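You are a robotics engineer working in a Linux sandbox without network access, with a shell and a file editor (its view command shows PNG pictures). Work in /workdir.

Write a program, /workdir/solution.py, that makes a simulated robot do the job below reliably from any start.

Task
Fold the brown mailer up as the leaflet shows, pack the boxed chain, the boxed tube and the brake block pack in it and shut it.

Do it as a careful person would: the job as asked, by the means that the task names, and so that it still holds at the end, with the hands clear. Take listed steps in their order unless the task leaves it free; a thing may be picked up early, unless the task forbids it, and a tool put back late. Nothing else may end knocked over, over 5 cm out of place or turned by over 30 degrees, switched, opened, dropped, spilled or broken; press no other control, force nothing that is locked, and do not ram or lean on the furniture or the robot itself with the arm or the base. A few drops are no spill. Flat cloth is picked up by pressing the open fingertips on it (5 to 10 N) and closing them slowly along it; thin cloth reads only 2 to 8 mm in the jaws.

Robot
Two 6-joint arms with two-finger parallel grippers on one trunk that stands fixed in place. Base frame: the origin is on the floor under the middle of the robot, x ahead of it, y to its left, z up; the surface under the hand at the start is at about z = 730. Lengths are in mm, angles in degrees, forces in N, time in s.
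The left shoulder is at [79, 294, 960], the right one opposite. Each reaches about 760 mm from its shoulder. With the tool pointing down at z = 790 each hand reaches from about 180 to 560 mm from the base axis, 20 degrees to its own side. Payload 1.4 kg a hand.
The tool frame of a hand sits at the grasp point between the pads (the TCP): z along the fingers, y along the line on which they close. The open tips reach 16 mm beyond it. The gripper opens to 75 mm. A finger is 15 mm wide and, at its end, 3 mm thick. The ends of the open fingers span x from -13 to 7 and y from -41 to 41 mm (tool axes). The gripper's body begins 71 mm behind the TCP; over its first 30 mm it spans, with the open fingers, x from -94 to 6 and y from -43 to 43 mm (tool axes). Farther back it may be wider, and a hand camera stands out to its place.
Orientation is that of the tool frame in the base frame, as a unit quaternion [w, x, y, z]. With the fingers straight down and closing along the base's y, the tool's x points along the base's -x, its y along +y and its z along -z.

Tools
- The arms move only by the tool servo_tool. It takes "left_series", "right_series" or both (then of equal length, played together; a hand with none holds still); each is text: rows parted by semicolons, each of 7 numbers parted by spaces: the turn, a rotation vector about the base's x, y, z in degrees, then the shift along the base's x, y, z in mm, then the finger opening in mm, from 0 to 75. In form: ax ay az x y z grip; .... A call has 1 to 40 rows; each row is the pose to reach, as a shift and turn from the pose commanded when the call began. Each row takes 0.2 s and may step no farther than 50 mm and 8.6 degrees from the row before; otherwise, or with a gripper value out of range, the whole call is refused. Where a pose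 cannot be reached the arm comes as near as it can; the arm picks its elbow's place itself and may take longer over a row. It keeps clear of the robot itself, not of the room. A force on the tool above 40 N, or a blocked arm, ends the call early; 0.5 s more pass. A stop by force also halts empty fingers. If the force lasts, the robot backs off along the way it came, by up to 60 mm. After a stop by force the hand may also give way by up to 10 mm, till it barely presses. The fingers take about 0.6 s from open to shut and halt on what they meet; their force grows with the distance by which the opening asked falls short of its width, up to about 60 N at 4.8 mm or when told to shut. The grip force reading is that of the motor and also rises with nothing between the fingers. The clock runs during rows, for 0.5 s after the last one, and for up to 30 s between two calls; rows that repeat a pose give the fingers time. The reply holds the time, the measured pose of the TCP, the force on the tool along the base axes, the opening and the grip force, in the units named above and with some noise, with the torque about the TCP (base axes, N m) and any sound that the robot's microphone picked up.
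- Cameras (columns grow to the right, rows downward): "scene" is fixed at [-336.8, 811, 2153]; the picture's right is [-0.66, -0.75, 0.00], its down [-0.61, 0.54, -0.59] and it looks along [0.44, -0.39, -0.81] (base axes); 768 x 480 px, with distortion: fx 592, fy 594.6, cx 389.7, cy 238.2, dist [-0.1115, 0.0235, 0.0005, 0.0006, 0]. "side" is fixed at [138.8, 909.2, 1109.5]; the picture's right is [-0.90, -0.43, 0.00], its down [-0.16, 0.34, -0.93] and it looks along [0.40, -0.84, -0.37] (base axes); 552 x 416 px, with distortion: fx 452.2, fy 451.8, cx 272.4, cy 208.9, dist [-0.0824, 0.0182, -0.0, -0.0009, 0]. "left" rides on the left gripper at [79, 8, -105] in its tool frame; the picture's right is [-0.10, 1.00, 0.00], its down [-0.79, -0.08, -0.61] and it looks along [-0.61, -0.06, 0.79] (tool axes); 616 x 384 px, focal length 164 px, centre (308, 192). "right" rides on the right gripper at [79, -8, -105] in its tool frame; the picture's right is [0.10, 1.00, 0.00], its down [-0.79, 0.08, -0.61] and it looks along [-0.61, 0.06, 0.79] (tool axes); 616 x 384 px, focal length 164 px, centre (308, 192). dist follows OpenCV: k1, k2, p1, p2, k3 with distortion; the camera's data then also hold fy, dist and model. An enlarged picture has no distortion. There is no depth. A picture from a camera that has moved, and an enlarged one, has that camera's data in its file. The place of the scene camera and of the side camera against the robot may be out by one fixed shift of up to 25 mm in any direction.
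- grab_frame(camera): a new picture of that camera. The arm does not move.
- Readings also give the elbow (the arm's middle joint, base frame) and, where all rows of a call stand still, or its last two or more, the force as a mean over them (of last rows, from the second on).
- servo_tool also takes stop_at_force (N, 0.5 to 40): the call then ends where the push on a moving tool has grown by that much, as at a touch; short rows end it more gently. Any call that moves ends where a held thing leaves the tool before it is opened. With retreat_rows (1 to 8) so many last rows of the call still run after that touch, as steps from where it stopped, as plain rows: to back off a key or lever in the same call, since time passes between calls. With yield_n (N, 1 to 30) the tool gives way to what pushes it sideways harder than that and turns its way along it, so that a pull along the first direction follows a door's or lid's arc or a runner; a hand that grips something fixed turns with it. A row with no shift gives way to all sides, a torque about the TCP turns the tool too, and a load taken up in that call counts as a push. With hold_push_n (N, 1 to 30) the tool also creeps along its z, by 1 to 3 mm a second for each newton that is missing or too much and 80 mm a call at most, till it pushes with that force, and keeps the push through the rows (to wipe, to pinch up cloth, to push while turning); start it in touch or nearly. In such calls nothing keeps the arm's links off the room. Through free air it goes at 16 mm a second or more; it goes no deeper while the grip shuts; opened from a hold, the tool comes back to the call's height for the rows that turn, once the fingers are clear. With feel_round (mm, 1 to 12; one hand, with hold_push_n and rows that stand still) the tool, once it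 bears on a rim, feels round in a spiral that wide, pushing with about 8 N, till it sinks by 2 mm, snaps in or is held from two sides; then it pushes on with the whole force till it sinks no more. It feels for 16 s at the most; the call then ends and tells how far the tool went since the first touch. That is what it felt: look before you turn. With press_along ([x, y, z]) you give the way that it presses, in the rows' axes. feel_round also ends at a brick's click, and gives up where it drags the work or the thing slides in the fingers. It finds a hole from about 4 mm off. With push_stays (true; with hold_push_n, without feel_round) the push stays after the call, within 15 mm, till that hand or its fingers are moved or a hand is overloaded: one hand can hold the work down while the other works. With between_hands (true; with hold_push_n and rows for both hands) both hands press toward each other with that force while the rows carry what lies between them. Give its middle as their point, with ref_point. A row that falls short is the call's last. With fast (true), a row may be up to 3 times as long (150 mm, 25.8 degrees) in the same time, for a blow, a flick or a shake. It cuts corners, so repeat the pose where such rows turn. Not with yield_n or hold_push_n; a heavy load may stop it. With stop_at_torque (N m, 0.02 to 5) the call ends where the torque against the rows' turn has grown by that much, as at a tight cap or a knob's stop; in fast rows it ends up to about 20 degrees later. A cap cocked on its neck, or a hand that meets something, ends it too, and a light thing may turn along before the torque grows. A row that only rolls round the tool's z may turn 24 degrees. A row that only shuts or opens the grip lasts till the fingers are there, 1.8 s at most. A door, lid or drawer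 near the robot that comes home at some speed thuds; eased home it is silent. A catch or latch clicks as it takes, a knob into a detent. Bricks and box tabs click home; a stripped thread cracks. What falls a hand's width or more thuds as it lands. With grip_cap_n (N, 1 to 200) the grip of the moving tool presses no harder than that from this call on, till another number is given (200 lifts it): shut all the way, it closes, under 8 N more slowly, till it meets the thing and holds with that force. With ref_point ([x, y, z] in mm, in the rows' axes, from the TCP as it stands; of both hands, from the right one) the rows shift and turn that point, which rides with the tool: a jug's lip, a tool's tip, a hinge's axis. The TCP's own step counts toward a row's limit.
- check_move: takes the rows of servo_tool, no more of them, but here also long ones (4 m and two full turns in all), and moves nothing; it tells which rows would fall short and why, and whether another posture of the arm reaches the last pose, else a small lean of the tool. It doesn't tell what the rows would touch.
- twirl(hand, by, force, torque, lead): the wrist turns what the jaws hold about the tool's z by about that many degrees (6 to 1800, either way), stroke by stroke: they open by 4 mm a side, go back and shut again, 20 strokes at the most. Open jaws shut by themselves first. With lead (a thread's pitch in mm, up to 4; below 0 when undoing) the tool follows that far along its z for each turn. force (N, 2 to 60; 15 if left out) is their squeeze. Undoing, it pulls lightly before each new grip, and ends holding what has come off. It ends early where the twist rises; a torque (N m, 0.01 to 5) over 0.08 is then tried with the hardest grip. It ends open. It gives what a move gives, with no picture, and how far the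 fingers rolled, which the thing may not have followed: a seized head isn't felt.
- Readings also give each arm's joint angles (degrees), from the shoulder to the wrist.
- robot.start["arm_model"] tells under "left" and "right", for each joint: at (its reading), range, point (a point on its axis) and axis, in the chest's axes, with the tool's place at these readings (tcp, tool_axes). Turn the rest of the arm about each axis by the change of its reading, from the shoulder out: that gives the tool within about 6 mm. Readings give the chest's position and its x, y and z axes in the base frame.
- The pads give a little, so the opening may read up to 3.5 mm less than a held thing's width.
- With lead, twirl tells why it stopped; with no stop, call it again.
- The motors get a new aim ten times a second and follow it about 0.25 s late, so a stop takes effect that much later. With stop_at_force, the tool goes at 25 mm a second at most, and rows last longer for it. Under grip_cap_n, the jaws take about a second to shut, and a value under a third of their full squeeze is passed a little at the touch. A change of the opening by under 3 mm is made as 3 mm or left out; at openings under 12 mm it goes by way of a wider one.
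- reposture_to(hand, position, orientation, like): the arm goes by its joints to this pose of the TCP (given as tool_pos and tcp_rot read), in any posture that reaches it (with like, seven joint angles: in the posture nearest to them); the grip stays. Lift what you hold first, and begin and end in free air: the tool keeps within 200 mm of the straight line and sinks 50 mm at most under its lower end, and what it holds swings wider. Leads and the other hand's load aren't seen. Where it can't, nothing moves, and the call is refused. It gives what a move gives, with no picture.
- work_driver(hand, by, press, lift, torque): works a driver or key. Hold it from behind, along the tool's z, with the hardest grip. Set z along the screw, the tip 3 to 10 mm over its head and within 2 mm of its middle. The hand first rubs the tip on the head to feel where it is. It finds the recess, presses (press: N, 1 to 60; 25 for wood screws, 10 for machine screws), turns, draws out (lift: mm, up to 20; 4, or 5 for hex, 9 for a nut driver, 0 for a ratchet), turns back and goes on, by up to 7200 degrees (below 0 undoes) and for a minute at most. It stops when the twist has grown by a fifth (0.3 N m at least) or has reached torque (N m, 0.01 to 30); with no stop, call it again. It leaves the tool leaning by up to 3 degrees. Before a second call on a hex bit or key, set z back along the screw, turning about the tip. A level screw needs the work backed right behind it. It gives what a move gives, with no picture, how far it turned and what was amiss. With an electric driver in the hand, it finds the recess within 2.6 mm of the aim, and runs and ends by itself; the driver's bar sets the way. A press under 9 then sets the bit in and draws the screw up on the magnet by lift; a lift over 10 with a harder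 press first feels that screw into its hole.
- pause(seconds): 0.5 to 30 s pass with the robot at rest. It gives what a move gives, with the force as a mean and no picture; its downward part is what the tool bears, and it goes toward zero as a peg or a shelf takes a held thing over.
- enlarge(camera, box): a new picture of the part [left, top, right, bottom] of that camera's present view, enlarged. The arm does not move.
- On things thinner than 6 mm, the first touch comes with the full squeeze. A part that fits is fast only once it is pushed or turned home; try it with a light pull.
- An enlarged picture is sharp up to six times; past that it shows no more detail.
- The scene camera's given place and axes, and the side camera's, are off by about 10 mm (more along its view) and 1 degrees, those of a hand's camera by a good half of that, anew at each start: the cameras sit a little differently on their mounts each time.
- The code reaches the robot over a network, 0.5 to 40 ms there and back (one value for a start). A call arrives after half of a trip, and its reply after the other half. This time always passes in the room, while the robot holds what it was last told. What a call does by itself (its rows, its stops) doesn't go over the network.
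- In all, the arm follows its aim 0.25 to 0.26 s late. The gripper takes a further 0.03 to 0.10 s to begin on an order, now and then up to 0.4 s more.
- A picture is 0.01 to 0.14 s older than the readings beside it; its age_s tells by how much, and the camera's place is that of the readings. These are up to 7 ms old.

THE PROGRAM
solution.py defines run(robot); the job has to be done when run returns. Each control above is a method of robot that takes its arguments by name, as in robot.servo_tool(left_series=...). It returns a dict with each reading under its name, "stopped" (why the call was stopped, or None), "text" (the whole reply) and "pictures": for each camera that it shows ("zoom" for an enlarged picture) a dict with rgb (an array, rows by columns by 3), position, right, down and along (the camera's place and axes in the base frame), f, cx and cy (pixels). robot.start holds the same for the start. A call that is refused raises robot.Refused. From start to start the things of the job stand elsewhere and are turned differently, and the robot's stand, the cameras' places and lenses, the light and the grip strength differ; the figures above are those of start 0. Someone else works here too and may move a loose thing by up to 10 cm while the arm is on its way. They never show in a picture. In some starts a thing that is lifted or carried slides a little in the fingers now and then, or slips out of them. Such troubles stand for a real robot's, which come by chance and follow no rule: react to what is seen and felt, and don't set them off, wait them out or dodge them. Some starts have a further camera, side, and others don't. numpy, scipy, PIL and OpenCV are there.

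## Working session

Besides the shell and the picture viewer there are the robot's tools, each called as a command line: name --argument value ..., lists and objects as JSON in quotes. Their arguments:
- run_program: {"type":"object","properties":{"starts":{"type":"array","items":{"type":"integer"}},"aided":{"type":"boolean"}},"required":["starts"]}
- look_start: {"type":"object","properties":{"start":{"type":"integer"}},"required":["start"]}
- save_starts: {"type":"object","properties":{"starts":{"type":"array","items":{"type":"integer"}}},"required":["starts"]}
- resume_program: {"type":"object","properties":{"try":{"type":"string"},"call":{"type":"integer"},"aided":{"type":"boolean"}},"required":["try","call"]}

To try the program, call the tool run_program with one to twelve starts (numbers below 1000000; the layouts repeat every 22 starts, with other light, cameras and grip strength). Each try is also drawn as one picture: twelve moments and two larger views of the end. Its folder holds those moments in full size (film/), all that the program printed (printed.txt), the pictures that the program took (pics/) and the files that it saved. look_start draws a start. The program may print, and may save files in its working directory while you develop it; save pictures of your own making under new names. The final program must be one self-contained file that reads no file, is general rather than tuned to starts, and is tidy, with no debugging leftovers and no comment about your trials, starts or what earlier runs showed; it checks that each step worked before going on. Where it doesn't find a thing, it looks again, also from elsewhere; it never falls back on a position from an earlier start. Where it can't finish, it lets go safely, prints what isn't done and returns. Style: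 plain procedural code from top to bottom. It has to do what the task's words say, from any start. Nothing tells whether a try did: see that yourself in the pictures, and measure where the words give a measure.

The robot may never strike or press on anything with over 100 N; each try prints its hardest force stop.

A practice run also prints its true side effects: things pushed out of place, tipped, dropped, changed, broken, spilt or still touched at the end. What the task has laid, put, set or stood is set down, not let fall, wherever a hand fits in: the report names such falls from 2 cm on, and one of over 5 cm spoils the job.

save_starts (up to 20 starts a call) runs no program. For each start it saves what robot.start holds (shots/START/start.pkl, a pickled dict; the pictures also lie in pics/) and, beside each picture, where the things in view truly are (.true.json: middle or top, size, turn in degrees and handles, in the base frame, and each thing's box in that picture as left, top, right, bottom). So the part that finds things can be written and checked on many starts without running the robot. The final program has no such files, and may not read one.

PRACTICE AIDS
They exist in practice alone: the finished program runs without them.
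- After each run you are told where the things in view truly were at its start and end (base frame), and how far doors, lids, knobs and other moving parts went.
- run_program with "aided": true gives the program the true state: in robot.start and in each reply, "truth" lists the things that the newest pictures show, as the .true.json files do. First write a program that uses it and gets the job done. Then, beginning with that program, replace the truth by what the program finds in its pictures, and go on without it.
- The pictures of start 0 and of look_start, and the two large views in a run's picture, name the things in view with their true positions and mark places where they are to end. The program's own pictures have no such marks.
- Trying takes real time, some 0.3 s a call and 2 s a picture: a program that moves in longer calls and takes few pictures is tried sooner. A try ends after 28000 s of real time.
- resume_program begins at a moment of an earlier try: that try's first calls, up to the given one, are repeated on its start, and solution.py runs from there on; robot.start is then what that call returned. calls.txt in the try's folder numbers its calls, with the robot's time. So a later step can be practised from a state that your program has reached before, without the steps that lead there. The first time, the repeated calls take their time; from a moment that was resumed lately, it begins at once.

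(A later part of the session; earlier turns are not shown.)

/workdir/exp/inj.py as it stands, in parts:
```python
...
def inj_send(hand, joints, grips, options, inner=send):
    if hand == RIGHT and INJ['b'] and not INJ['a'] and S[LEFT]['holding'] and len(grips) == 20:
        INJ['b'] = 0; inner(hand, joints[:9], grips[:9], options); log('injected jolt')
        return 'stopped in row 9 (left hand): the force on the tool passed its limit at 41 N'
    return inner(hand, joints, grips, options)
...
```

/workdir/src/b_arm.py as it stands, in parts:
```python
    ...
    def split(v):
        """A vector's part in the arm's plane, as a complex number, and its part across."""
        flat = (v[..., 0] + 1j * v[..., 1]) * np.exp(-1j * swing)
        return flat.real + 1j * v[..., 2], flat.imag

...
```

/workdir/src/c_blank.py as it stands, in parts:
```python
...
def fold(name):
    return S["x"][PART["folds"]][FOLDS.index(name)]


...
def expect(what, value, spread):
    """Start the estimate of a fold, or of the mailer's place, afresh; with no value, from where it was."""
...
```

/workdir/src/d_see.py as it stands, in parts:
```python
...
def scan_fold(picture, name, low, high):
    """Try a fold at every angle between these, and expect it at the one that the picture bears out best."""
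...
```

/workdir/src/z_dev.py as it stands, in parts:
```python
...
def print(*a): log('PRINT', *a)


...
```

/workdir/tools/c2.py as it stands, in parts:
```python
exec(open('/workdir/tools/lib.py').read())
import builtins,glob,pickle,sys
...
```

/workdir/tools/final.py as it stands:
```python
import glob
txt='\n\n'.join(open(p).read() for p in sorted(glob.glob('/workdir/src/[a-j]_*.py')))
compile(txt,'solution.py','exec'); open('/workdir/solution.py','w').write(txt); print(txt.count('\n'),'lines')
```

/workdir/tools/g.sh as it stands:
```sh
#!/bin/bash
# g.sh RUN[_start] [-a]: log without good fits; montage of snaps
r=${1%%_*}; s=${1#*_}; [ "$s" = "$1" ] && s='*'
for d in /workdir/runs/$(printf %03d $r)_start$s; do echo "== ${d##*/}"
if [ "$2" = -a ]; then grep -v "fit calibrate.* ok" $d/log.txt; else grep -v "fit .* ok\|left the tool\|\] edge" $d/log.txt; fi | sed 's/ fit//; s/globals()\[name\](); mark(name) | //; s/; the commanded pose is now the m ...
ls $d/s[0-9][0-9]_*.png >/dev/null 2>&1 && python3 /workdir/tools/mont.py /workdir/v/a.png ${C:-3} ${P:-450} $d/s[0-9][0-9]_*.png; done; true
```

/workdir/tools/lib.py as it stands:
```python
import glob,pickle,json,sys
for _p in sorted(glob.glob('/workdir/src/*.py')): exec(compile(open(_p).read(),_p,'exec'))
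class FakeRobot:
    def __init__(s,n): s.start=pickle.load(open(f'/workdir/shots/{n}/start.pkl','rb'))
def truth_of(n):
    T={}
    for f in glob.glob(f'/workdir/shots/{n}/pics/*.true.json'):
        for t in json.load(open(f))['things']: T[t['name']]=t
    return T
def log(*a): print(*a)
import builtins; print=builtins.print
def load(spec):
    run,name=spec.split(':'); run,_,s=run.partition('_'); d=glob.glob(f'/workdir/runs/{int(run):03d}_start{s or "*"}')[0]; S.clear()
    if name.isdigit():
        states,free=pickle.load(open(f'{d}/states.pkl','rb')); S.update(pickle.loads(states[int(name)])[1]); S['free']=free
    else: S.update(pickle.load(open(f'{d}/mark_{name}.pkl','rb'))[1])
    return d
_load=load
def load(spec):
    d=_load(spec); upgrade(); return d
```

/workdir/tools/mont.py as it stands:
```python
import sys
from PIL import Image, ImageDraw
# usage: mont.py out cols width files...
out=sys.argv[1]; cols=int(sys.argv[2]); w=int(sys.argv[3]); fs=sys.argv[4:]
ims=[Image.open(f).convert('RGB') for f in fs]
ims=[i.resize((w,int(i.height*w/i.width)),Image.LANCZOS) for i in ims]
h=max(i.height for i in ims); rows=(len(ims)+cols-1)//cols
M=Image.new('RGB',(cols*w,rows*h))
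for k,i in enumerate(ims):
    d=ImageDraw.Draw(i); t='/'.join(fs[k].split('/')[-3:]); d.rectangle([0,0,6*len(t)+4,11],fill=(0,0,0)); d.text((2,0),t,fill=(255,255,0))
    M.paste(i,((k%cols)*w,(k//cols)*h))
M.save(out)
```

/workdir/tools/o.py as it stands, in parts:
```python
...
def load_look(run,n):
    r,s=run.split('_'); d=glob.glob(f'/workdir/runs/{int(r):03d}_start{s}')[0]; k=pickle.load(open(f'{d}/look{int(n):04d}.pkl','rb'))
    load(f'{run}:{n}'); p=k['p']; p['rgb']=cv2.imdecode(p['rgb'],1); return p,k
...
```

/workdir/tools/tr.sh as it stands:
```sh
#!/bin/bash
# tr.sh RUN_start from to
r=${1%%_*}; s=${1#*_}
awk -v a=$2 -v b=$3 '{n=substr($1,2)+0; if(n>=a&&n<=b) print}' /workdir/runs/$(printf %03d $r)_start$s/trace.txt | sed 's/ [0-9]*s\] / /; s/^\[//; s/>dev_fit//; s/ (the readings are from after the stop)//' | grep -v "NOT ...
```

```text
truly, parts that move: brown mailer front wall turns from 90 (shut) to 0 (open) degrees: 0 at the start, 0 to 131.8 on the way, 89.2 at the end; brown mailer right front ear turns from 90 (shut) to 0 (open) degrees: -0 at the start, -0.5 to 148.3 on the way, 89.5 at the end; brown mailer right outer wall turns from 90 (shut) to 0 (open) degrees: -0 at the start, -0 to 90.4 on the way, 89.6 at the end; brown mailer left front ear turns from 90 (shut) to 0 (open) degrees: -0 at the start, -0.5 to 147.1 on the way, 89.5 at the end; brown mailer right wall top turns from 90 (shut) to 0 (open) degrees: 0 at the start, 0 to 99.5 on the way, 81.1 at the end; brown mailer left outer wall turns from 90 (shut) to 0 (open) degrees: -0 at the start, -0 to 90.4 on the way, 89.6 at the end; brown mailer right inner wall turns from 90 (shut) to 0 (open) degrees: 0 at the start, 0 to 108.6 on the way, 98.2 at the end; brown mailer back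 wall turns from 90 (shut) to 0 (open) degrees: -0 at the start, -0.1 to 91.3 on the way, 91.2 at the end

start 98: the program ran to its end; ended at 1145 s after 537 calls; force stops 1, the hardest at 44 N; side effects: none; picture: runs/100_start98/film.png
truly, at the start (base frame, mm): brown mailer middle [368.0, 15.0, 731.0], turned -74.0 degrees; boxed chain middle [553.0, -303.0, 749.0], turned 97.0 degrees; brown mailer inside top [372.0, 16.0, 733.0], turned -74.0 degrees; boxed tube middle [471.0, -312.0, 755.0], turned 94.0 degrees; brake block pack middle [628.0, -295.0, 748.0], turned 96.0 degrees; brown mailer front wall middle [282.0, -9.0, 731.0], turned to 0.0 degrees (shut 90.0, open 0.0); brown mailer right inner wall middle [421.0, -173.0, 731.0], turned to 0.0 degrees (shut 90.0, open 0.0); brown mailer right front ear middle [316.0, -125.0, 731.0], turned to -0.0 degrees (shut 90.0, open 0.0); brown mailer right wall top middle [412.0, -141.0, 731.0], turned to 0.0 degrees (shut 90.0, open 0.0); brown mailer left front ear middle [250.0, 108.0, 731.0], turned to -0.0 degrees (shut 90.0, open 0.0); brown mailer right outer wall middle [403.0, -109.0, 731.0], turned to -0.0 degrees (shut 90.0, open 0.0); brown mailer left outer wall middle [333.0, 140.0, 731.0], turned to -0.0 degrees (shut 90.0, open 0.0); brown mailer left wall top middle [324.0, 172.0, 731.0], turned to 0.0 degrees (shut 90.0, open 0.0); bicycle spares board middle [551.0, -303.0, 734.0], turned 96.0 degrees; brown mailer back wall middle [454.0, 40.0, 731.0], turned to -0.0 degrees (shut 90.0, open 0.0); brown mailer left inner wall middle [315.0, 204.0, 731.0], turned to 0.0 degrees (shut 90.0, open 0.0)
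truly, at the end (base frame, mm): brown mailer middle [430.0, 140.0, 731.0], turned -123.0 degrees; boxed chain middle [434.0, 143.0, 743.0], turned 148.0 degrees; brown mailer inside top [434.0, 138.0, 733.0], turned -123.0 degrees; boxed tube middle [402.0, 95.0, 749.0], turned -33.0 degrees; brake block pack middle [473.0, 190.0, 742.0], turned 145.0 degrees; brown mailer left front ear middle [455.0, 238.0, 761.0], turned to 89.5 degrees (shut 90.0, open 0.0); brown mailer left wall top middle [483.0, 220.0, 792.0], turned to 91.3 degrees (shut 90.0, open 0.0); brown mailer front wall middle [381.0, 173.0, 762.0], turned to 89.2 degrees (shut 90.0, open 0.0); brown mailer tuck flap middle [383.0, 171.0, 761.0], turned to 88.5 degrees (shut 90.0, open 0.0); brown mailer left lid wing middle [478.0, 213.0, 768.0], turned to 89.0 degrees (shut 90.0, open 0.0); brown mailer left outer wall middle [484.0, 223.0, 762.0], turned to 89.6 degrees (shut 90.0, open 0.0); brown mailer left inner wall middle [480.0, 217.0, 762.0], turned to 88.0 degrees (shut 90.0, open 0.0); brown mailer lid middle [431.0, 140.0, 790.0], turned to 91.1 degrees (shut 90.0, open 0.0); brown mailer left back ear middle [509.0, 202.0, 760.0], turned to 89.5 degrees (shut 90.0, open 0.0); bicycle spares board middle [551.0, -303.0, 734.0], turned 96.0 degrees; brown mailer right front ear middle [350.0, 79.0, 761.0], turned to 89.5 degrees (shut 90.0, open 0.0)
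truly, parts that move: brown mailer front wall turns from 90 (shut) to 0 (open) degrees: 0 at the start, 0 to 128.2 on the way, 89.2 at the end; brown mailer right inner wall turns from 90 (shut) to 0 (open) degrees: 0 at the start, 0 to 99.6 on the way, 97.4 at the end; brown mailer right front ear turns from 90 (shut) to 0 (open) degrees: -0 at the start, -0.5 to 151.1 on the way, 89.5 at the end; brown mailer right wall top turns from 90 (shut) to 0 (open) degrees: 0 at the start, 0 to 98.6 on the way, 81.9 at the end; brown mailer left front ear turns from 90 (shut) to 0 (open) degrees: -0 at the start, -0 to 148.8 on the way, 89.5 at the end; brown mailer right outer wall turns from 90 (shut) to 0 (open) degrees: -0 at the start, -0 to 90.4 on the way, 89.6 at the end; brown mailer left outer wall turns from 90 (shut) to 0 (open) degrees: -0 at the start, -0 to 90.4 on the way, 89.6 at the end; brown mailer left wall top turns from 90 (shut) to 0 (open) degrees: 0 at the start, 0 to 99.4 on the way, 91.3 at the end
```

```bash
cd /workdir && python3 tools/final.py; for d in runs/100_*; do echo "== ${d##*start}"; grep "PRINT\|FAILED\|passed its limit" $d/log.txt | grep -v "NOTE\|PRINT.*its limit" | sed 's/(the readings.*//; s/; the commanded.*//; s/the force on the tool passed its limit at//' | cut -c1-130; done
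```

```text
1972 lines
== 72
[81 148s] STOPPED press>keep stopped in row 3 (left hand):  40 N 
[155 312s] fit look l FAILED 80/141:-0.06 64/143:-0.16 err7,8,8 LFE=89
[342 709s] PRINT setback: the fingers missed the card
[350 718s] PRINT setback: the fingers missed the card
[358 727s] PRINT setback: the fingers missed the card
== 88
== 89
[332 681s] STOPPED seat_tabs>keep stopped in row 7 (left hand):  41 N 
== 90
== 91
[266 587s] STOPPED wrap_side>keep stopped in row 1 (left hand):  40 N 
== 92
== 93
== 94
[318 672s] spot tube FAILED
[320 674s] spot tube FAILED
[322 677s] spot tube FAILED
== 95
== 96
[386 789s] STOPPED seat_tabs>keep stopped in row 6 (left hand):  41 N 
== 97
== 98
[360 729s] STOPPED seat_tabs>keep stopped in row 7 (left hand):  44 N 
```

```bash
cd /workdir && W=135 tools/tr.sh 100_72 332 372 | grep -v "back_off\|look>travel"; W=150 tools/g.sh 100_94 -a | grep -A12 "MARK join_walls"
```

```text
332 hold_walls>release r @94,19,39 z0,44 F-1,2,2 w1.9 g55 M403,110,-69
333 hold_walls>release r @94,19,39 z0,44 F3,-6,2 w20.0 g0 LFE=99
334 hold_walls>release r @91,-20,82 z-1,44 F-1,5,-2 w20.0 g0
335 stand_walls>hold_walls l @-89,-1,4 z4,42 F-1,-5,30 w2.6 g55 M402,108,-70,t1 LBE=93
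336 hold_walls>glance r @79,-30,127 z0,28 F4,-7,-1 w40.0 g0 M402,108,-71,t1 BW=43 LFE=98
337 fit glance r ok 85/120:0.22 err-5,3,0 FW=90 BW=82 LID=-5 LOW=27 !BW82/43 !LFE88/98
338 take_other_ear>glance r @94,-24,92 z0,38 F-3,3,-2 w30.0 g0
339 fit glance r ok 71/99:0.22 err-2,3,-1 LID=-7 !LFE88/98
340 take_other_ear>place r @96,20,41 z0,40 F-2,1,2 w30.0 g0 M403,108,-71,t1
341 take_other_ear>place r @96,20,40 z0,39 F3,-7,3 w30.0 g0
342 take_other_ear>shut_on_card r @94,23,42 z0,40 F4,-7,2 w0.0 g43
342 PRINT setback: the fingers missed the card
346 take_other_ear>glance r @94,-22,94 z0,40 F0,4,-4 w30.0 g0
347 fit glance r ok 73/101:0.23 err-6,5,0 !LFE88/98
348 take_other_ear>place r @96,20,42 z0,39 F2,-7,2 w30.0 g0 M404,108,-70,t1 FW=88
349 take_other_ear>place r @95,21,41 z0,39 F1,-3,3 w30.0 g0 M405,108,-70,t1
350 take_other_ear>shut_on_card r @95,21,41 z0,39 F3,-6,3 w0.0 g42
350 PRINT setback: the fingers missed the card
354 take_other_ear>glance r @95,-25,93 z0,39 F-2,7,-2 w30.0 g0
355 fit glance r ok 72/98:0.24 err-7,5,-1 !LFE88/98
356 take_other_ear>place r @96,21,42 z0,39 F3,-6,1 w30.0 g0
357 take_other_ear>place r @96,20,41 z0,39 F-1,1,3 w30.0 g0
358 take_other_ear>shut_on_card r @95,20,41 z0,39 F2,-8,3 w0.0 g42
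358 PRINT setback: the fingers missed the card
365 park>travel r @467,-277,200 z1,0 F3,2,0 w18.1 g0 BW=42
366 NOTE left hand out of reach, approached as far as the arm can row 3 (row 3: the arm would meet the robot's body; short by 13.0 mm a
368 travel>travel l @-2,-47,186 z-1,5 F-6,-5,-2 w0.0 g39
369 fit look l ok 72/97:0.25 err-5,1,0 FW=79 BW=49 LOW=29 !BW49/42 !LID-7/0 !RBE91/80
369 fit look l ok 99/140:0.23 err-6,1,0 BW=44 LID=-5 !RBE91/80
370 park>travel l @-332,-14,199 z-1,-1 F-1,6,1 w0.0 g38
372 fit look r ok 115/142:0.33 err-6,1,-1 BW=42 LID=-0 !RBE91/80
[315 665s] MARK join_walls real 982 M407,118,-70 FW=89 LFE=90 LIW=99 LWT=80 RFE=90 RIW=98 RWT=81
[318 672s] spot chain at331,-208,739 err-6,0,0,0
[318 672s] spot tube FAILED
[318 672s] spot pack at365,-140,739 err-5,-1,0,-0
[320 674s] spot tube FAILED
[322 677s] spot tube FAILED
[324 680s] spot tube at294,-281,739 err-7,1,0,-0
[326 682s] spot chain at332,-205,739 err-5,3,0,0
[334 694s] arrive r ok 81/96:0.34 err-6,3,-1
[341 704s] look r ok 83/101:0.32 err-5,3,-1
[341 704s] spot chain in-4,12 err5,6,0,-0 true-4,1
[343 708s] spot tube at295,-280,739 err-6,2,0,0
[351 720s] arrive r ok 80/99:0.31 err-4,2,-1
```

```bash
cd /workdir && W=135 tools/tr.sh 100_72 284 332 | grep "fit\|clamp_ears\|hold_walls r\|hold_walls l\|leave"; cat > tools/bw.py <<'EOF'
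exec(open('/workdir/tools/lib.py').read())
import re
for d in sorted(glob.glob('/workdir/runs/'+sys.argv[1])):
    out=[]
    for n in re.findall(r'\[(\d+) \d+s\] fit glance r',open(d+'/log.txt').read()):
        L_=pickle.load(open(f'{d}/look{int(n):04d}.pkl','rb'))
        load(d.split('/')[-1].replace('start','')+':'+n)
        if fold('lid')==0 or abs(L_['x'][33]-86)>.01: continue
        p=dict(L_['p'],rgb=cv2.imdecode(L_['p']['rgb'],1)); a=fold('back wall'); expect('lid',-1,4)
        scan_fold(p,'back wall',36,94); out.append(f"{n}: fit {a:.0f} scan {fold('back wall'):.0f} true {L_['truth']['back wall']['now']:.0f}")
    print(d.split('start')[-1],*out,sep=' | ')
EOF
python3 tools/bw.py '100_*'; python3 tools/bw.py '095_*'
```

```text
286 fit look l ok 129/154:0.36 err-5,2,0
291 stand_walls>hold_walls l @-94,45,56 z0,60 F0,-2,12 w2.2 g55 M401,111,-67 BW=62 LBE=90
293 fit glance r ok 86/108:0.30 err-5,2,0 BW=62
300 stand_walls>hold_walls l @-94,-12,99 z1,26 F-4,-4,0 w24.1 g0
301 stand_walls>hold_walls r @95,16,33 z0,43 F2,-2,6 w1.9 g55 M405,111,-67
302 clamp_ears>glance l @-95,-16,98 z1,25 F0,0,0 w28.1 g0
303 fit glance l ok 82/102:0.31 err-6,3,0 BW=87
304 clamp_ears>place l @-93,2,17 z1,44 F-3,-1,2 w28.1 g0 LOW=30
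305 clamp_ears>place l @-92,4,18 z1,44 F-2,0,-3 w28.1 g0
306 hold_walls>clamp_ears l @-93,4,19 z0,44 F-1,-1,-1 w2.6 g13 LBE=92 LFE=92
307 hold_walls>clamp_ears l @-95,5,5 z1,44 F-4,-5,30 w3.0 g10 M405,111,-68 LBE=91 LFE=91 RBE=89
308 hold_walls>clamp_ears l @-95,6,6 z1,44 F-5,-7,29 w2.2 g55 LFE=90
312 stand_walls>hold_walls l @-94,5,5 z2,43 F-2,-4,29 w2.2 g55 M404,109,-69
314 fit glance r ok 90/122:0.25 err-5,3,0 FW=82
316 fit glance r ok 71/90:0.28 err-6,4,-1
320 leave_ears>release l @-94,7,8 z1,44 F1,-9,27 w2.2 g55 M404,108,-69 LBE=92 LFE=92
321 leave_ears>release l @-90,13,10 z1,46 F0,0,10 w16.3 g1 M403,110,-69 LFE=89 LOW=29
322 leave_ears>release l @-90,14,11 z1,46 F2,1,7 w16.3 g0 M403,109,-69
323 hold_walls>leave_ears l @-92,9,69 z1,32 F0,1,-3 w16.3 g0 M403,110,-69 LFE=88
324 stand_walls>hold_walls r @96,17,37 z0,43 F1,-4,9 w1.9 g54 M402,110,-69
325 clamp_ears>glance l @-95,-15,97 z1,25 F2,1,-3 w28.1 g0
326 fit glance l ok 84/105:0.31 err-6,2,-1 FW=80 BW=86 LOW=30
327 clamp_ears>place l @-94,2,16 z1,44 F-1,0,3 w28.1 g0
328 clamp_ears>place l @-92,2,19 z0,44 F-2,2,-3 w28.1 g0
329 hold_walls>clamp_ears l @-94,0,19 z0,44 F1,2,0 w2.2 g14 LFE=91
330 hold_walls>clamp_ears l @-91,0,5 z2,42 F-3,-8,31 w3.3 g10 FW=89 LBE=100 LFE=99
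331 hold_walls>clamp_ears l @-91,0,5 z2,42 F-1,-9,30 w2.6 g55 LFE=98
72 | 314: fit 88 scan 88 true 88 | 337: fit 82 scan 42 true 43 | 405: fit 89 scan 90 true 89
88 | 247: fit 87 scan 88 true 87
89 | 274: fit 89 scan 88 true 88
90 | 248: fit 88 scan 88 true 88
91 | 261: fit 87 scan 88 true 87
92 | 261: fit 88 scan 88 true 88
93 | 293: fit 84 scan 84 true 84 | 316: fit 91 scan 90 true 91 | 339: fit 88 scan 88 true 88
94 | 274: fit 90 scan 88 true 89
95 | 248: fit 89 scan 90 true 88 | 271: fit 89 scan 90 true 90 | 294: fit 85 scan 86 true 85
96 | 342: fit 89 scan 88 true 88
97 | 261: fit 88 scan 88 true 89
98 | 287: fit 88 scan 88 true 88 | 310: fit 91 scan 90 true 90 | 333: fit 88 scan 88 true 88
23 | 261: fit 87 scan 88 true 88 | 284: fit 89 scan 90 true 89 | 307: fit 90 scan 90 true 89
43 | 377: fit 89 scan 88 true 88
44 | 261: fit 88 scan 90 true 88
46 | 248: fit 89 scan 88 true 89
48 | 299: fit 90 scan 90 true 90
53 | 308: fit 87 scan 88 true 88
54 | 327: fit 88 scan 88 true 88 | 350: fit 88 scan 88 true 89
55 | 345: fit 88 scan 88 true 89 | 368: fit 89 scan 90 true 89 | 391: fit 86 scan 86 true 87
57 | 274: fit 89 scan 88 true 88
58 | 277: fit 90 scan 90 true 90
59 | 274: fit 88 scan 88 true 88
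60 | 261: fit 87 scan 88 true 87
```

```bash
cd /workdir && ls src tools old | head -120 && wc -l src/*.py && cat src/g_walls.py
```

```text
old:
common3.py
ctx6
exp
final_096.py
line_panel_286.pkl
line_panel_384.pkl
raise_side.py
src
src3
src_088
src_089
src_090
src_091
src_095
src_096
src_100
src_ctx10

src:
a_base.py
b_arm.py
c_blank.py
d_see.py
e_look.py
f_crease.py
g_walls.py
h_pack.py
i_lid.py
j_run.py
z_dev.py

tools:
build.py
bw.py
c1.py
c2.py
cl.py
d1.py
dry.py
drylib.py
ed.py
ev.py
f1.py
f2.py
f3.py
f4.py
final.py
g.sh
g1.py
g2.py
g3.py
g4.py
g5.py
gap.py
geo.py
j.py
l.sh
last.sh
lay.py
ld.py
ld2.py
lib.py
model.py
mont.py
o.py
o2.py
o3.py
pin.py
rect.py
rl.py
show.py
st.py
t1.py
t10.py
t2.py
t3.py
t4.py
t5.py
t6.py
t7.py
t8.py
t9.py
tr.sh
w1.py
w2.py
   85 src/a_base.py
  305 src/b_arm.py
  148 src/c_blank.py
  290 src/d_see.py
  106 src/e_look.py
  362 src/f_crease.py
  197 src/g_walls.py
  265 src/h_pack.py
  171 src/i_lid.py
   25 src/j_run.py
  176 src/z_dev.py
 2130 total
# ---------------------------------------------------------------- putting the walls together with both hands
# A side rolls over the ears through these stages: the folds of its outer wall, top and inner wall,
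# the inner finger's distance from the last crease, and the outer finger's from the mailer's middle.
ROLL = np.array([(90, 18, 17, 32, 135), (90, 54, 19, 36, 123), (90, 73, 17, 40, 116), (90, 90, 17, 44, 108),
                 (90, 90, 40, 47, 101), (90, 90, 60, 50, 100.5), (90, 90, 72, 51, 100.5), (90, 90, 82, 52, 100.5),
                 (90, 90, 88, 53, 100.5)])
SIDE = (" outer wall", " wall top", " inner wall")
TILT = {LEFT: 22, RIGHT: 28}
BETWEEN_HANDS = vec(405, 155, -59)


def by_back_ear(side, wall, height, reach, tilt):
    """Holding a back ear by its faces, with the back wall at this angle."""
    v, z = vec(59, HALF_CARD) + height * vec(cos(wall), sin(wall)) + reach * vec(-sin(wall), cos(wall))
    return over(SIGN[side] * 95, v, z, tilt + wall)


def joining_poses():
    """The poses that are hardest to reach while the walls are put together."""
    def roll(side):
        stages = (20, 0, 0, 40, 125), (50, 6, 6, 37, 128), (70, 12, 12, 35, 131), ROLL[-1]
        return [rolling(side, *stage)[0] for stage in stages]

    at_left_ears = [by_back_ear(LEFT, 0, 46, 64, -8), by_back_ear(LEFT, 62, 38, 35, -8), over(-93, 5, 8, 44)]
    return {LEFT: at_left_ears + roll(LEFT), RIGHT: [by_back_ear(RIGHT, 65, 34, 43, -34)] + roll(RIGHT)}


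def to_work_place():
    make_room(BETWEEN_HANDS, joining_poses)
    park(LEFT)
    loosen(RIGHT, (4, 4, 1))
    for view in ((60, -40, 150, 30), (0, -50, 130, 35)):
        look(RIGHT, [view], drift=(0.5, 0.5, 0.2))
    park(RIGHT)
    look(LEFT, drift=(0.5, 0.5, 0.2))
    make_room(BETWEEN_HANDS, joining_poses)


def take_back_ear():
    """Take the left back ear where both hands reach it; tells the way that raises the back wall, and to what angle."""
    tilt = next((t for t in range(-20, -5, 3) if motors(LEFT, by_back_ear(LEFT, 0, 46, 64, t))[1] > 3), -5)
    angles = np.linspace(max(fold("back wall"), 0), 57 - tilt, 17)
    path = in_reach(LEFT, [by_back_ear(LEFT, a, 38, 35, tilt) for a in angles])
    need(len(path) > 13, "the back wall is out of reach")
    take(LEFT, path[0], 24, 32)
    return path, angles[len(path) - 1]


def take_other_ear(tilt):
    glance(RIGHT, by_back_ear(RIGHT, fold("back wall"), 34, 43, tilt) @ frame([0, 0, -70]), 30)
    place(RIGHT, [by_back_ear(RIGHT, fold("back wall"), 34, 43, tilt)])
    shut_on_card(RIGHT)


def clamp_ears(v, drop):
    """Take both left ears where they meet, draw the front one down by a light grip, and then hold them fast."""
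    glance(LEFT, over(-95, -18, 100, 24), 28)
    tilt = next((t for t in (44, 41, 38, 35) if motors(LEFT, [over(-94, v, z, t) for z in (6, 24)])[1].min() > 2), 32)
    v -= (44 - tilt) / 4
    place(LEFT, [over(-95, v - 3, 60, 30), over(-94, v, 8 + drop, tilt)])
    move(LEFT, [], grip=0, grip_cap_n=10, rest=2)
    need(S[LEFT]["width"] > 1, "the fingers missed the ears")
    move(LEFT, [pushing(LEFT, over(-94, v + 5, 8, tilt), -8 * UP)], speed=25, rest=3)
    move(LEFT, [], grip_cap_n=50, rest=2)
    holds(LEFT)


def leave_ears():
    release(LEFT, 16, 0)
    move(LEFT, [over(-95, 2, 70, 30)])


def hold_walls():
    """Raise the back wall, and hold it and the front wall upright with the left hand on their ears."""
    path, raised = take_back_ear()
    move(LEFT, path, speed=80, rest=2)
    expect("back wall", raised, 6)
    expect("lid", 0, 4)
    wall, tilt, v, drop = 86.5, 31 - raised, 2.5, np.clip(91 - fold("front wall"), 11, 17)
    insist(lambda: take_other_ear(tilt), lambda: back_off(RIGHT))
    release(LEFT, 24, 15)
    move(LEFT, [over(-95, 12, 95, 42), over(-95, -18, 100, 24)])
    for tries_left in range(5, -1, -1):
        move(RIGHT, [pushing(RIGHT, by_back_ear(RIGHT, wall, 34, 43, tilt), -f * UP) for f in (0, 8)], speed=60, rest=2)
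        expect("back wall", wall, 4)
        insist(lambda: clamp_ears(v, drop), lambda: back_off(LEFT))
        release(RIGHT, 20, 60)
        move(LEFT, [pushing(LEFT, pose(LEFT), -8 * UP)], rest=1)
        for name, angle in (("back wall", 88), ("front wall", 86), ("lid", -1), ("left outer wall", None)):
            expect(name, angle, 4)
        glance(RIGHT, over(80, -30, 125, 28), 40)
        front, back = fold("front wall"), fold("back wall")
        least = min(82.5 + tries_left, 85)
        if least < front < 91 and least < back < 90.5 or not tries_left:  # only then does a side fit over the ears
            break
        wall -= np.clip(back - 88, -2, 2)
        v, drop = (v - 1.5, drop) if front < 84 else (v, drop + np.clip(88 - front, -3, 3))
        insist(lambda: take_other_ear(tilt), lambda: back_off(RIGHT))
        leave_ears()
        expect("front wall", 79, 4)


def start_over():
    for hand in HANDS:
        back_off(hand)
    park(RIGHT)
    wall = fold("back wall")
    expect("back wall", KEPT * wall, 8)
    expect("front wall", min(fold("front wall"), 79), 4)
    look(LEFT, FROM_FRONT if wall > 45 else FROM_ABOVE, {"back wall": (0, 70), "left back ear": (40, 130)})
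    to_work_place()


def stand_walls():
    insist(hold_walls, start_over)


def rolling(side, outer, top, inner, reach, outside):
    """One fingertip on the inner wall of a side that is folded so, and the other finger outside the mailer."""
    way = outer + top + inner
    point = vec(98.3, HALF_CARD)
    for length, a in ((61, outer), (6.7, outer + top), (59, way), (HALF_CARD, way - 90), (reach - 59, max(way, 103))):
        point += length * vec(cos(a), sin(a))
    u = point[0] + np.interp(way, [125, 160], [3, 0])
    width = np.clip(outside - u, 0, 66)
    far = np.interp(u, [150, 200], [0, 1])
    tilt, roll = TILT[side] - 10 * far, 30 * far * (side == LEFT)
    return over(SIGN[side] * (u + width / 2), -22, max(point[1], 4), tilt, 0, roll), width


def wrap_side(side):
    """Raise a side and wrap it over the ears."""
    flat = [fold(side + part) for part in SIDE] + [40, 125]
    stages = np.vstack([np.linspace(flat, ROLL[0], 16)] + [np.linspace(a, b, 6)[1:] for a, b in zip(ROLL, ROLL[1:])])
    rows = [rolling(side, *stage) for stage in stages]
    outside = frame(12 * SIGN[side] * box_frame()[:3, 0]) @ rows[0][0]
    move(side, [frame(50 * UP) @ outside, outside], grip=0, grip_cap_n=200, rest=1)
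    play(side, rows[:16] + rows[15:16])
    play(side, rows[16:36])
    with contextlib.suppress(RuntimeError):
        play(side, rows[36:] + rows[-1:])
        move(side, [], grip=6.5, rest=1)
    need(S[side]["width"] > 7.6, f"the {side} side has slipped off the finger")


def find_side(side):
    release(side, 30, 70)
    folds = {side + part: (0, most) for part, most in zip(SIDE, (92, 60, 60))}
    look(side, [(SIGN[side] * 80, -30, 125, TILT[side])], folds)


def seat_tabs(side, v, squeeze):
    """Squeeze the double wall and drag it down; where the tabs jam on the base, take it lower."""
    for z in (36, 20, 14):
        place(side, [over(SIGN[side] * 95, v, z, TILT[side])])
        move(side, [], grip=0, grip_cap_n=squeeze, rest=1)
        shut = S[side]["width"] < 11
        if shut or z < 20:
            with contextlib.suppress(RuntimeError):
                move(side, [over(SIGN[side] * 95, v, max(z - 22, 0), TILT[side])], speed=20, rest=1)
        move(side, [], grip=26, grip_cap_n=200, rest=1)
        if shut:
            return


def roll_side(side):
    """Wrap a side over the ears and work its tabs into their slots."""
    clicks = S["clicks"]
    insist(lambda: wrap_side(side), lambda: find_side(side))
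    move(side, [], grip=26, rest=1)
    for v, squeeze in ((-10, 10), (-10, 14), (-22, 18), (2, 14), (-10, 20), (-10, 8), (-16, 20)):
        if S["clicks"] < clicks + 2:
            went_well(side, lambda: seat_tabs(side, v, squeeze))
    need(S["clicks"] > clicks, f"the {side} tabs do not click in")
    for part, angle in zip(SIDE, (90, 81, 98)):
        expect(side + part, angle, 1)
    for part in (" front ear", " back ear"):
        expect(side + part, 90, 0)


def join_walls():
    roll_side(RIGHT)
    wall = over(95, 2, 9, 26)
    place(RIGHT, [wall], grip=26)
    move(RIGHT, [], grip=5, rest=1)
    holds(RIGHT)
    move(RIGHT, [pushing(RIGHT, wall, -12 * UP)], rest=2)
    leave_ears()
    expect("left outer wall", None, 4)
    glance(LEFT, over(-80, -30, 125, 22), 40)
    roll_side(LEFT)
    release(LEFT, 30, 80)
    release(RIGHT, 30, 80)
    park(RIGHT)
    for name, angle in (("back wall", 89), ("front wall", 87), ("lid", 0)):
        expect(name, angle, 3)
    look(LEFT, FROM_FRONT)
```

```bash
cd /workdir && cat src/e_look.py
```

```text
# ---------------------------------------------------------------- looking round
MAP_X, MAP_Y = np.arange(150, 800, 5.0), np.arange(-150, 650, 5.0)
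FROM_ABOVE = [(0, -10, 160, 10), (0, 0, 210, 20)]
AT_FRONT_EDGE = [(0, -100, 150, 15), (0, -70, 160, 12), (0, -40, 170, 10)]
FROM_FRONT = [(0, -45, 185, 5), (-20, -50, 180, 18, 0, -20), (20, -50, 200, 12, 0, 20)]
AT_LID = [(0, -35, 235, 16), (-15, -45, 225, 20, 0, -15)]
INTO_BOX = [(0, -20, 125, 22), (0, -5, 110, 28), (0, -30, 130, 30)]


def over(u, v, z, tilt=0.0, lean=0.0, roll=0.0):
    """A pose at the mailer with the camera toward its front, the hand tilted to the front and leaning to its right."""
    R = turn([0, 1, 0], lean) @ turn([1, 0, 0], tilt) @ turn(UP, roll) @ axes(-UP, [0, -1, 0])
    return box_frame() @ frame([u, v, z], R)


def facing(hand, point, distance, tilt=0.0, lean=0.0, roll=0.0):
    """A pose in reach whose camera looks at the point, from about this far and from the side of the arm's foot."""
    foot = S[hand]["chain"]["knots"][0]
    outward = unit((point - foot) * [1, 1, 0])
    R = axes(UP, outward) @ turn([0, 1, 0], -tilt) @ turn([1, 0, 0], lean) @ turn(UP, roll) @ DOWN
    tip = point - R @ (vec(79, 0, -121) + distance * vec(-0.22, 0, 0.975))
    tip[2] = max(tip[2], TABLE + 85)
    easy = vec(*(foot + (310 + 2.5 * tilt) * outward)[:2], min(tip[2], TABLE + 230))
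    poses = [frame(tip + k * (easy - tip), R) for k in np.linspace(0, 1, 21)]
    return poses[np.argmax(np.minimum(motors(hand, poses)[1], 12))]


def look(hand, views=FROM_ABOVE, folds=None, drift=(6, 6, 3)):
    """Find the mailer anew, and the given folds between their bounds, from the first view that shows them."""
    folds, grip = folds or {}, 0 if fold("back wall") > 45 else 75
    middle = apply(box_frame(), [0, 30, 20])
    for view in [*views, None, None, *views[:1], None]:
        T = over(*view) if view else facing(hand, middle, 380, np.random.uniform(5, 25), 0, np.random.uniform(-30, 30))
        if motors(hand, T)[1] < 2 or clearance([T], grip) < 10:
            continue
        travel(hand, T, 100, grip, rest=2)
        picture, before = photo(hand), box_frame()[:3, 3]
        loosen("box", drift)
        if not fit_mailer(picture, ~lines_of(folds), 108 if view else 144):
            continue
        for name, bounds in folds.items():
            scan_fold(picture, name, *bounds)
        if np.linalg.norm(box_frame()[:3, 3] - before) < 35 and (not folds or fit_mailer(picture)):
            return picture
    raise RuntimeError("the mailer is not to be seen")


def glance(hand, T, grip):
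    """Touch up the estimates from one view, on the way to the next hold."""
    if np.linalg.norm((aim(hand) - T)[:3, 3]) > 130:
        travel(hand, T, 150, grip, rest=2)
    else:
        move(hand, [T], grip=grip, rest=2)
    loosen("box", (4, 4, 2))
    fit_mailer(photo(hand), True, 36, 10)


def calibrate(hand):
    """Learn an arm's errors from views of the flat blank."""
    fits = []
    for i, view in enumerate([(330, 15, 0, 0), (240, 0, 0, 0), (240, 5, 0, 80), (250, 5, 33, 0), (240, 5, 0, -80),
                              (250, 5, -33, 0), (260, 42, 0, 0), (240, 25, 0, 40), (230, 25, 0, -40)]):
        travel(hand, facing(hand, apply(box_frame(), [0, 30, 0]), *view), 85, 75, rest=2)
        fits.append(fit_mailer(photo(hand)))
        if i and not S[hand].get("tips seen"):
            S[hand]["tips seen"] = see_fingertips(hand)
    if sum(fits) < 5 or not S[hand]["tips seen"]:
        raise RuntimeError(f"the {hand} camera does not show the blank and the fingers well")


def map_table(pictures):
    """Where the table's near edge runs, and how far each place on the table is from the things that stand on it."""
    grid = np.stack(np.meshgrid(MAP_X, MAP_Y, [TABLE], indexing="ij"), -1)[:, :, 0]
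    foreign = np.zeros(grid.shape[:2], bool)
    for picture in pictures:
        brown, green = brown_parts(picture)[:160], picture["rgb"][:160, :, 1]
        brown &= green > 0.55 * np.median(green[brown])
        rest = cv2.morphologyEx((~brown).astype(np.float32), cv2.MORPH_OPEN, np.ones((3, 3)))
        foreign |= sample(rest, project(picture, camera(picture), grid)) > 0.5
    S["edge"] = np.median((foreign * MAP_X[:, None])[MAP_X < 420][:, (MAP_Y > 100) & (MAP_Y < 450)].max(0))
    foreign[MAP_X < S["edge"] + 25] = False
    foreign = cv2.morphologyEx(foreign.astype(np.uint8), cv2.MORPH_CLOSE, np.ones((1, 31))) > 0
    S["free"] = 5 * cv2.distanceTransform((~foreign).astype(np.uint8), cv2.DIST_L2, 5)


def free_space(points):
    """The least distance from these points to the things on the table."""
    i, j = (np.searchsorted(axis[:-1], np.asarray(points)[..., k]) for k, axis in enumerate((MAP_X, MAP_Y)))
    return S["free"][i, j].min()


def survey():
    """Find the blank, learn both arms' errors from it, and map the table."""
    expect("box", [410, 150, -90], [100, 100, 50])
    park(RIGHT)
    pictures = []
    for x, tilt in ((290, -5), (400, 38)):
        travel(LEFT, frame([x, 190, TABLE + 240], turn([0, 1, 0], -tilt) @ DOWN), 190, 75, rest=2)
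        pictures.append(photo(LEFT, [0, 0, 616, 384]))
    if not any(fit_mailer(picture, True, 252, 180) for picture in pictures):
        look(LEFT, [], drift=(100, 100, 50))
    calibrate(LEFT)
    park(LEFT)
    calibrate(RIGHT)
    park(RIGHT)
    map_table(pictures)
```

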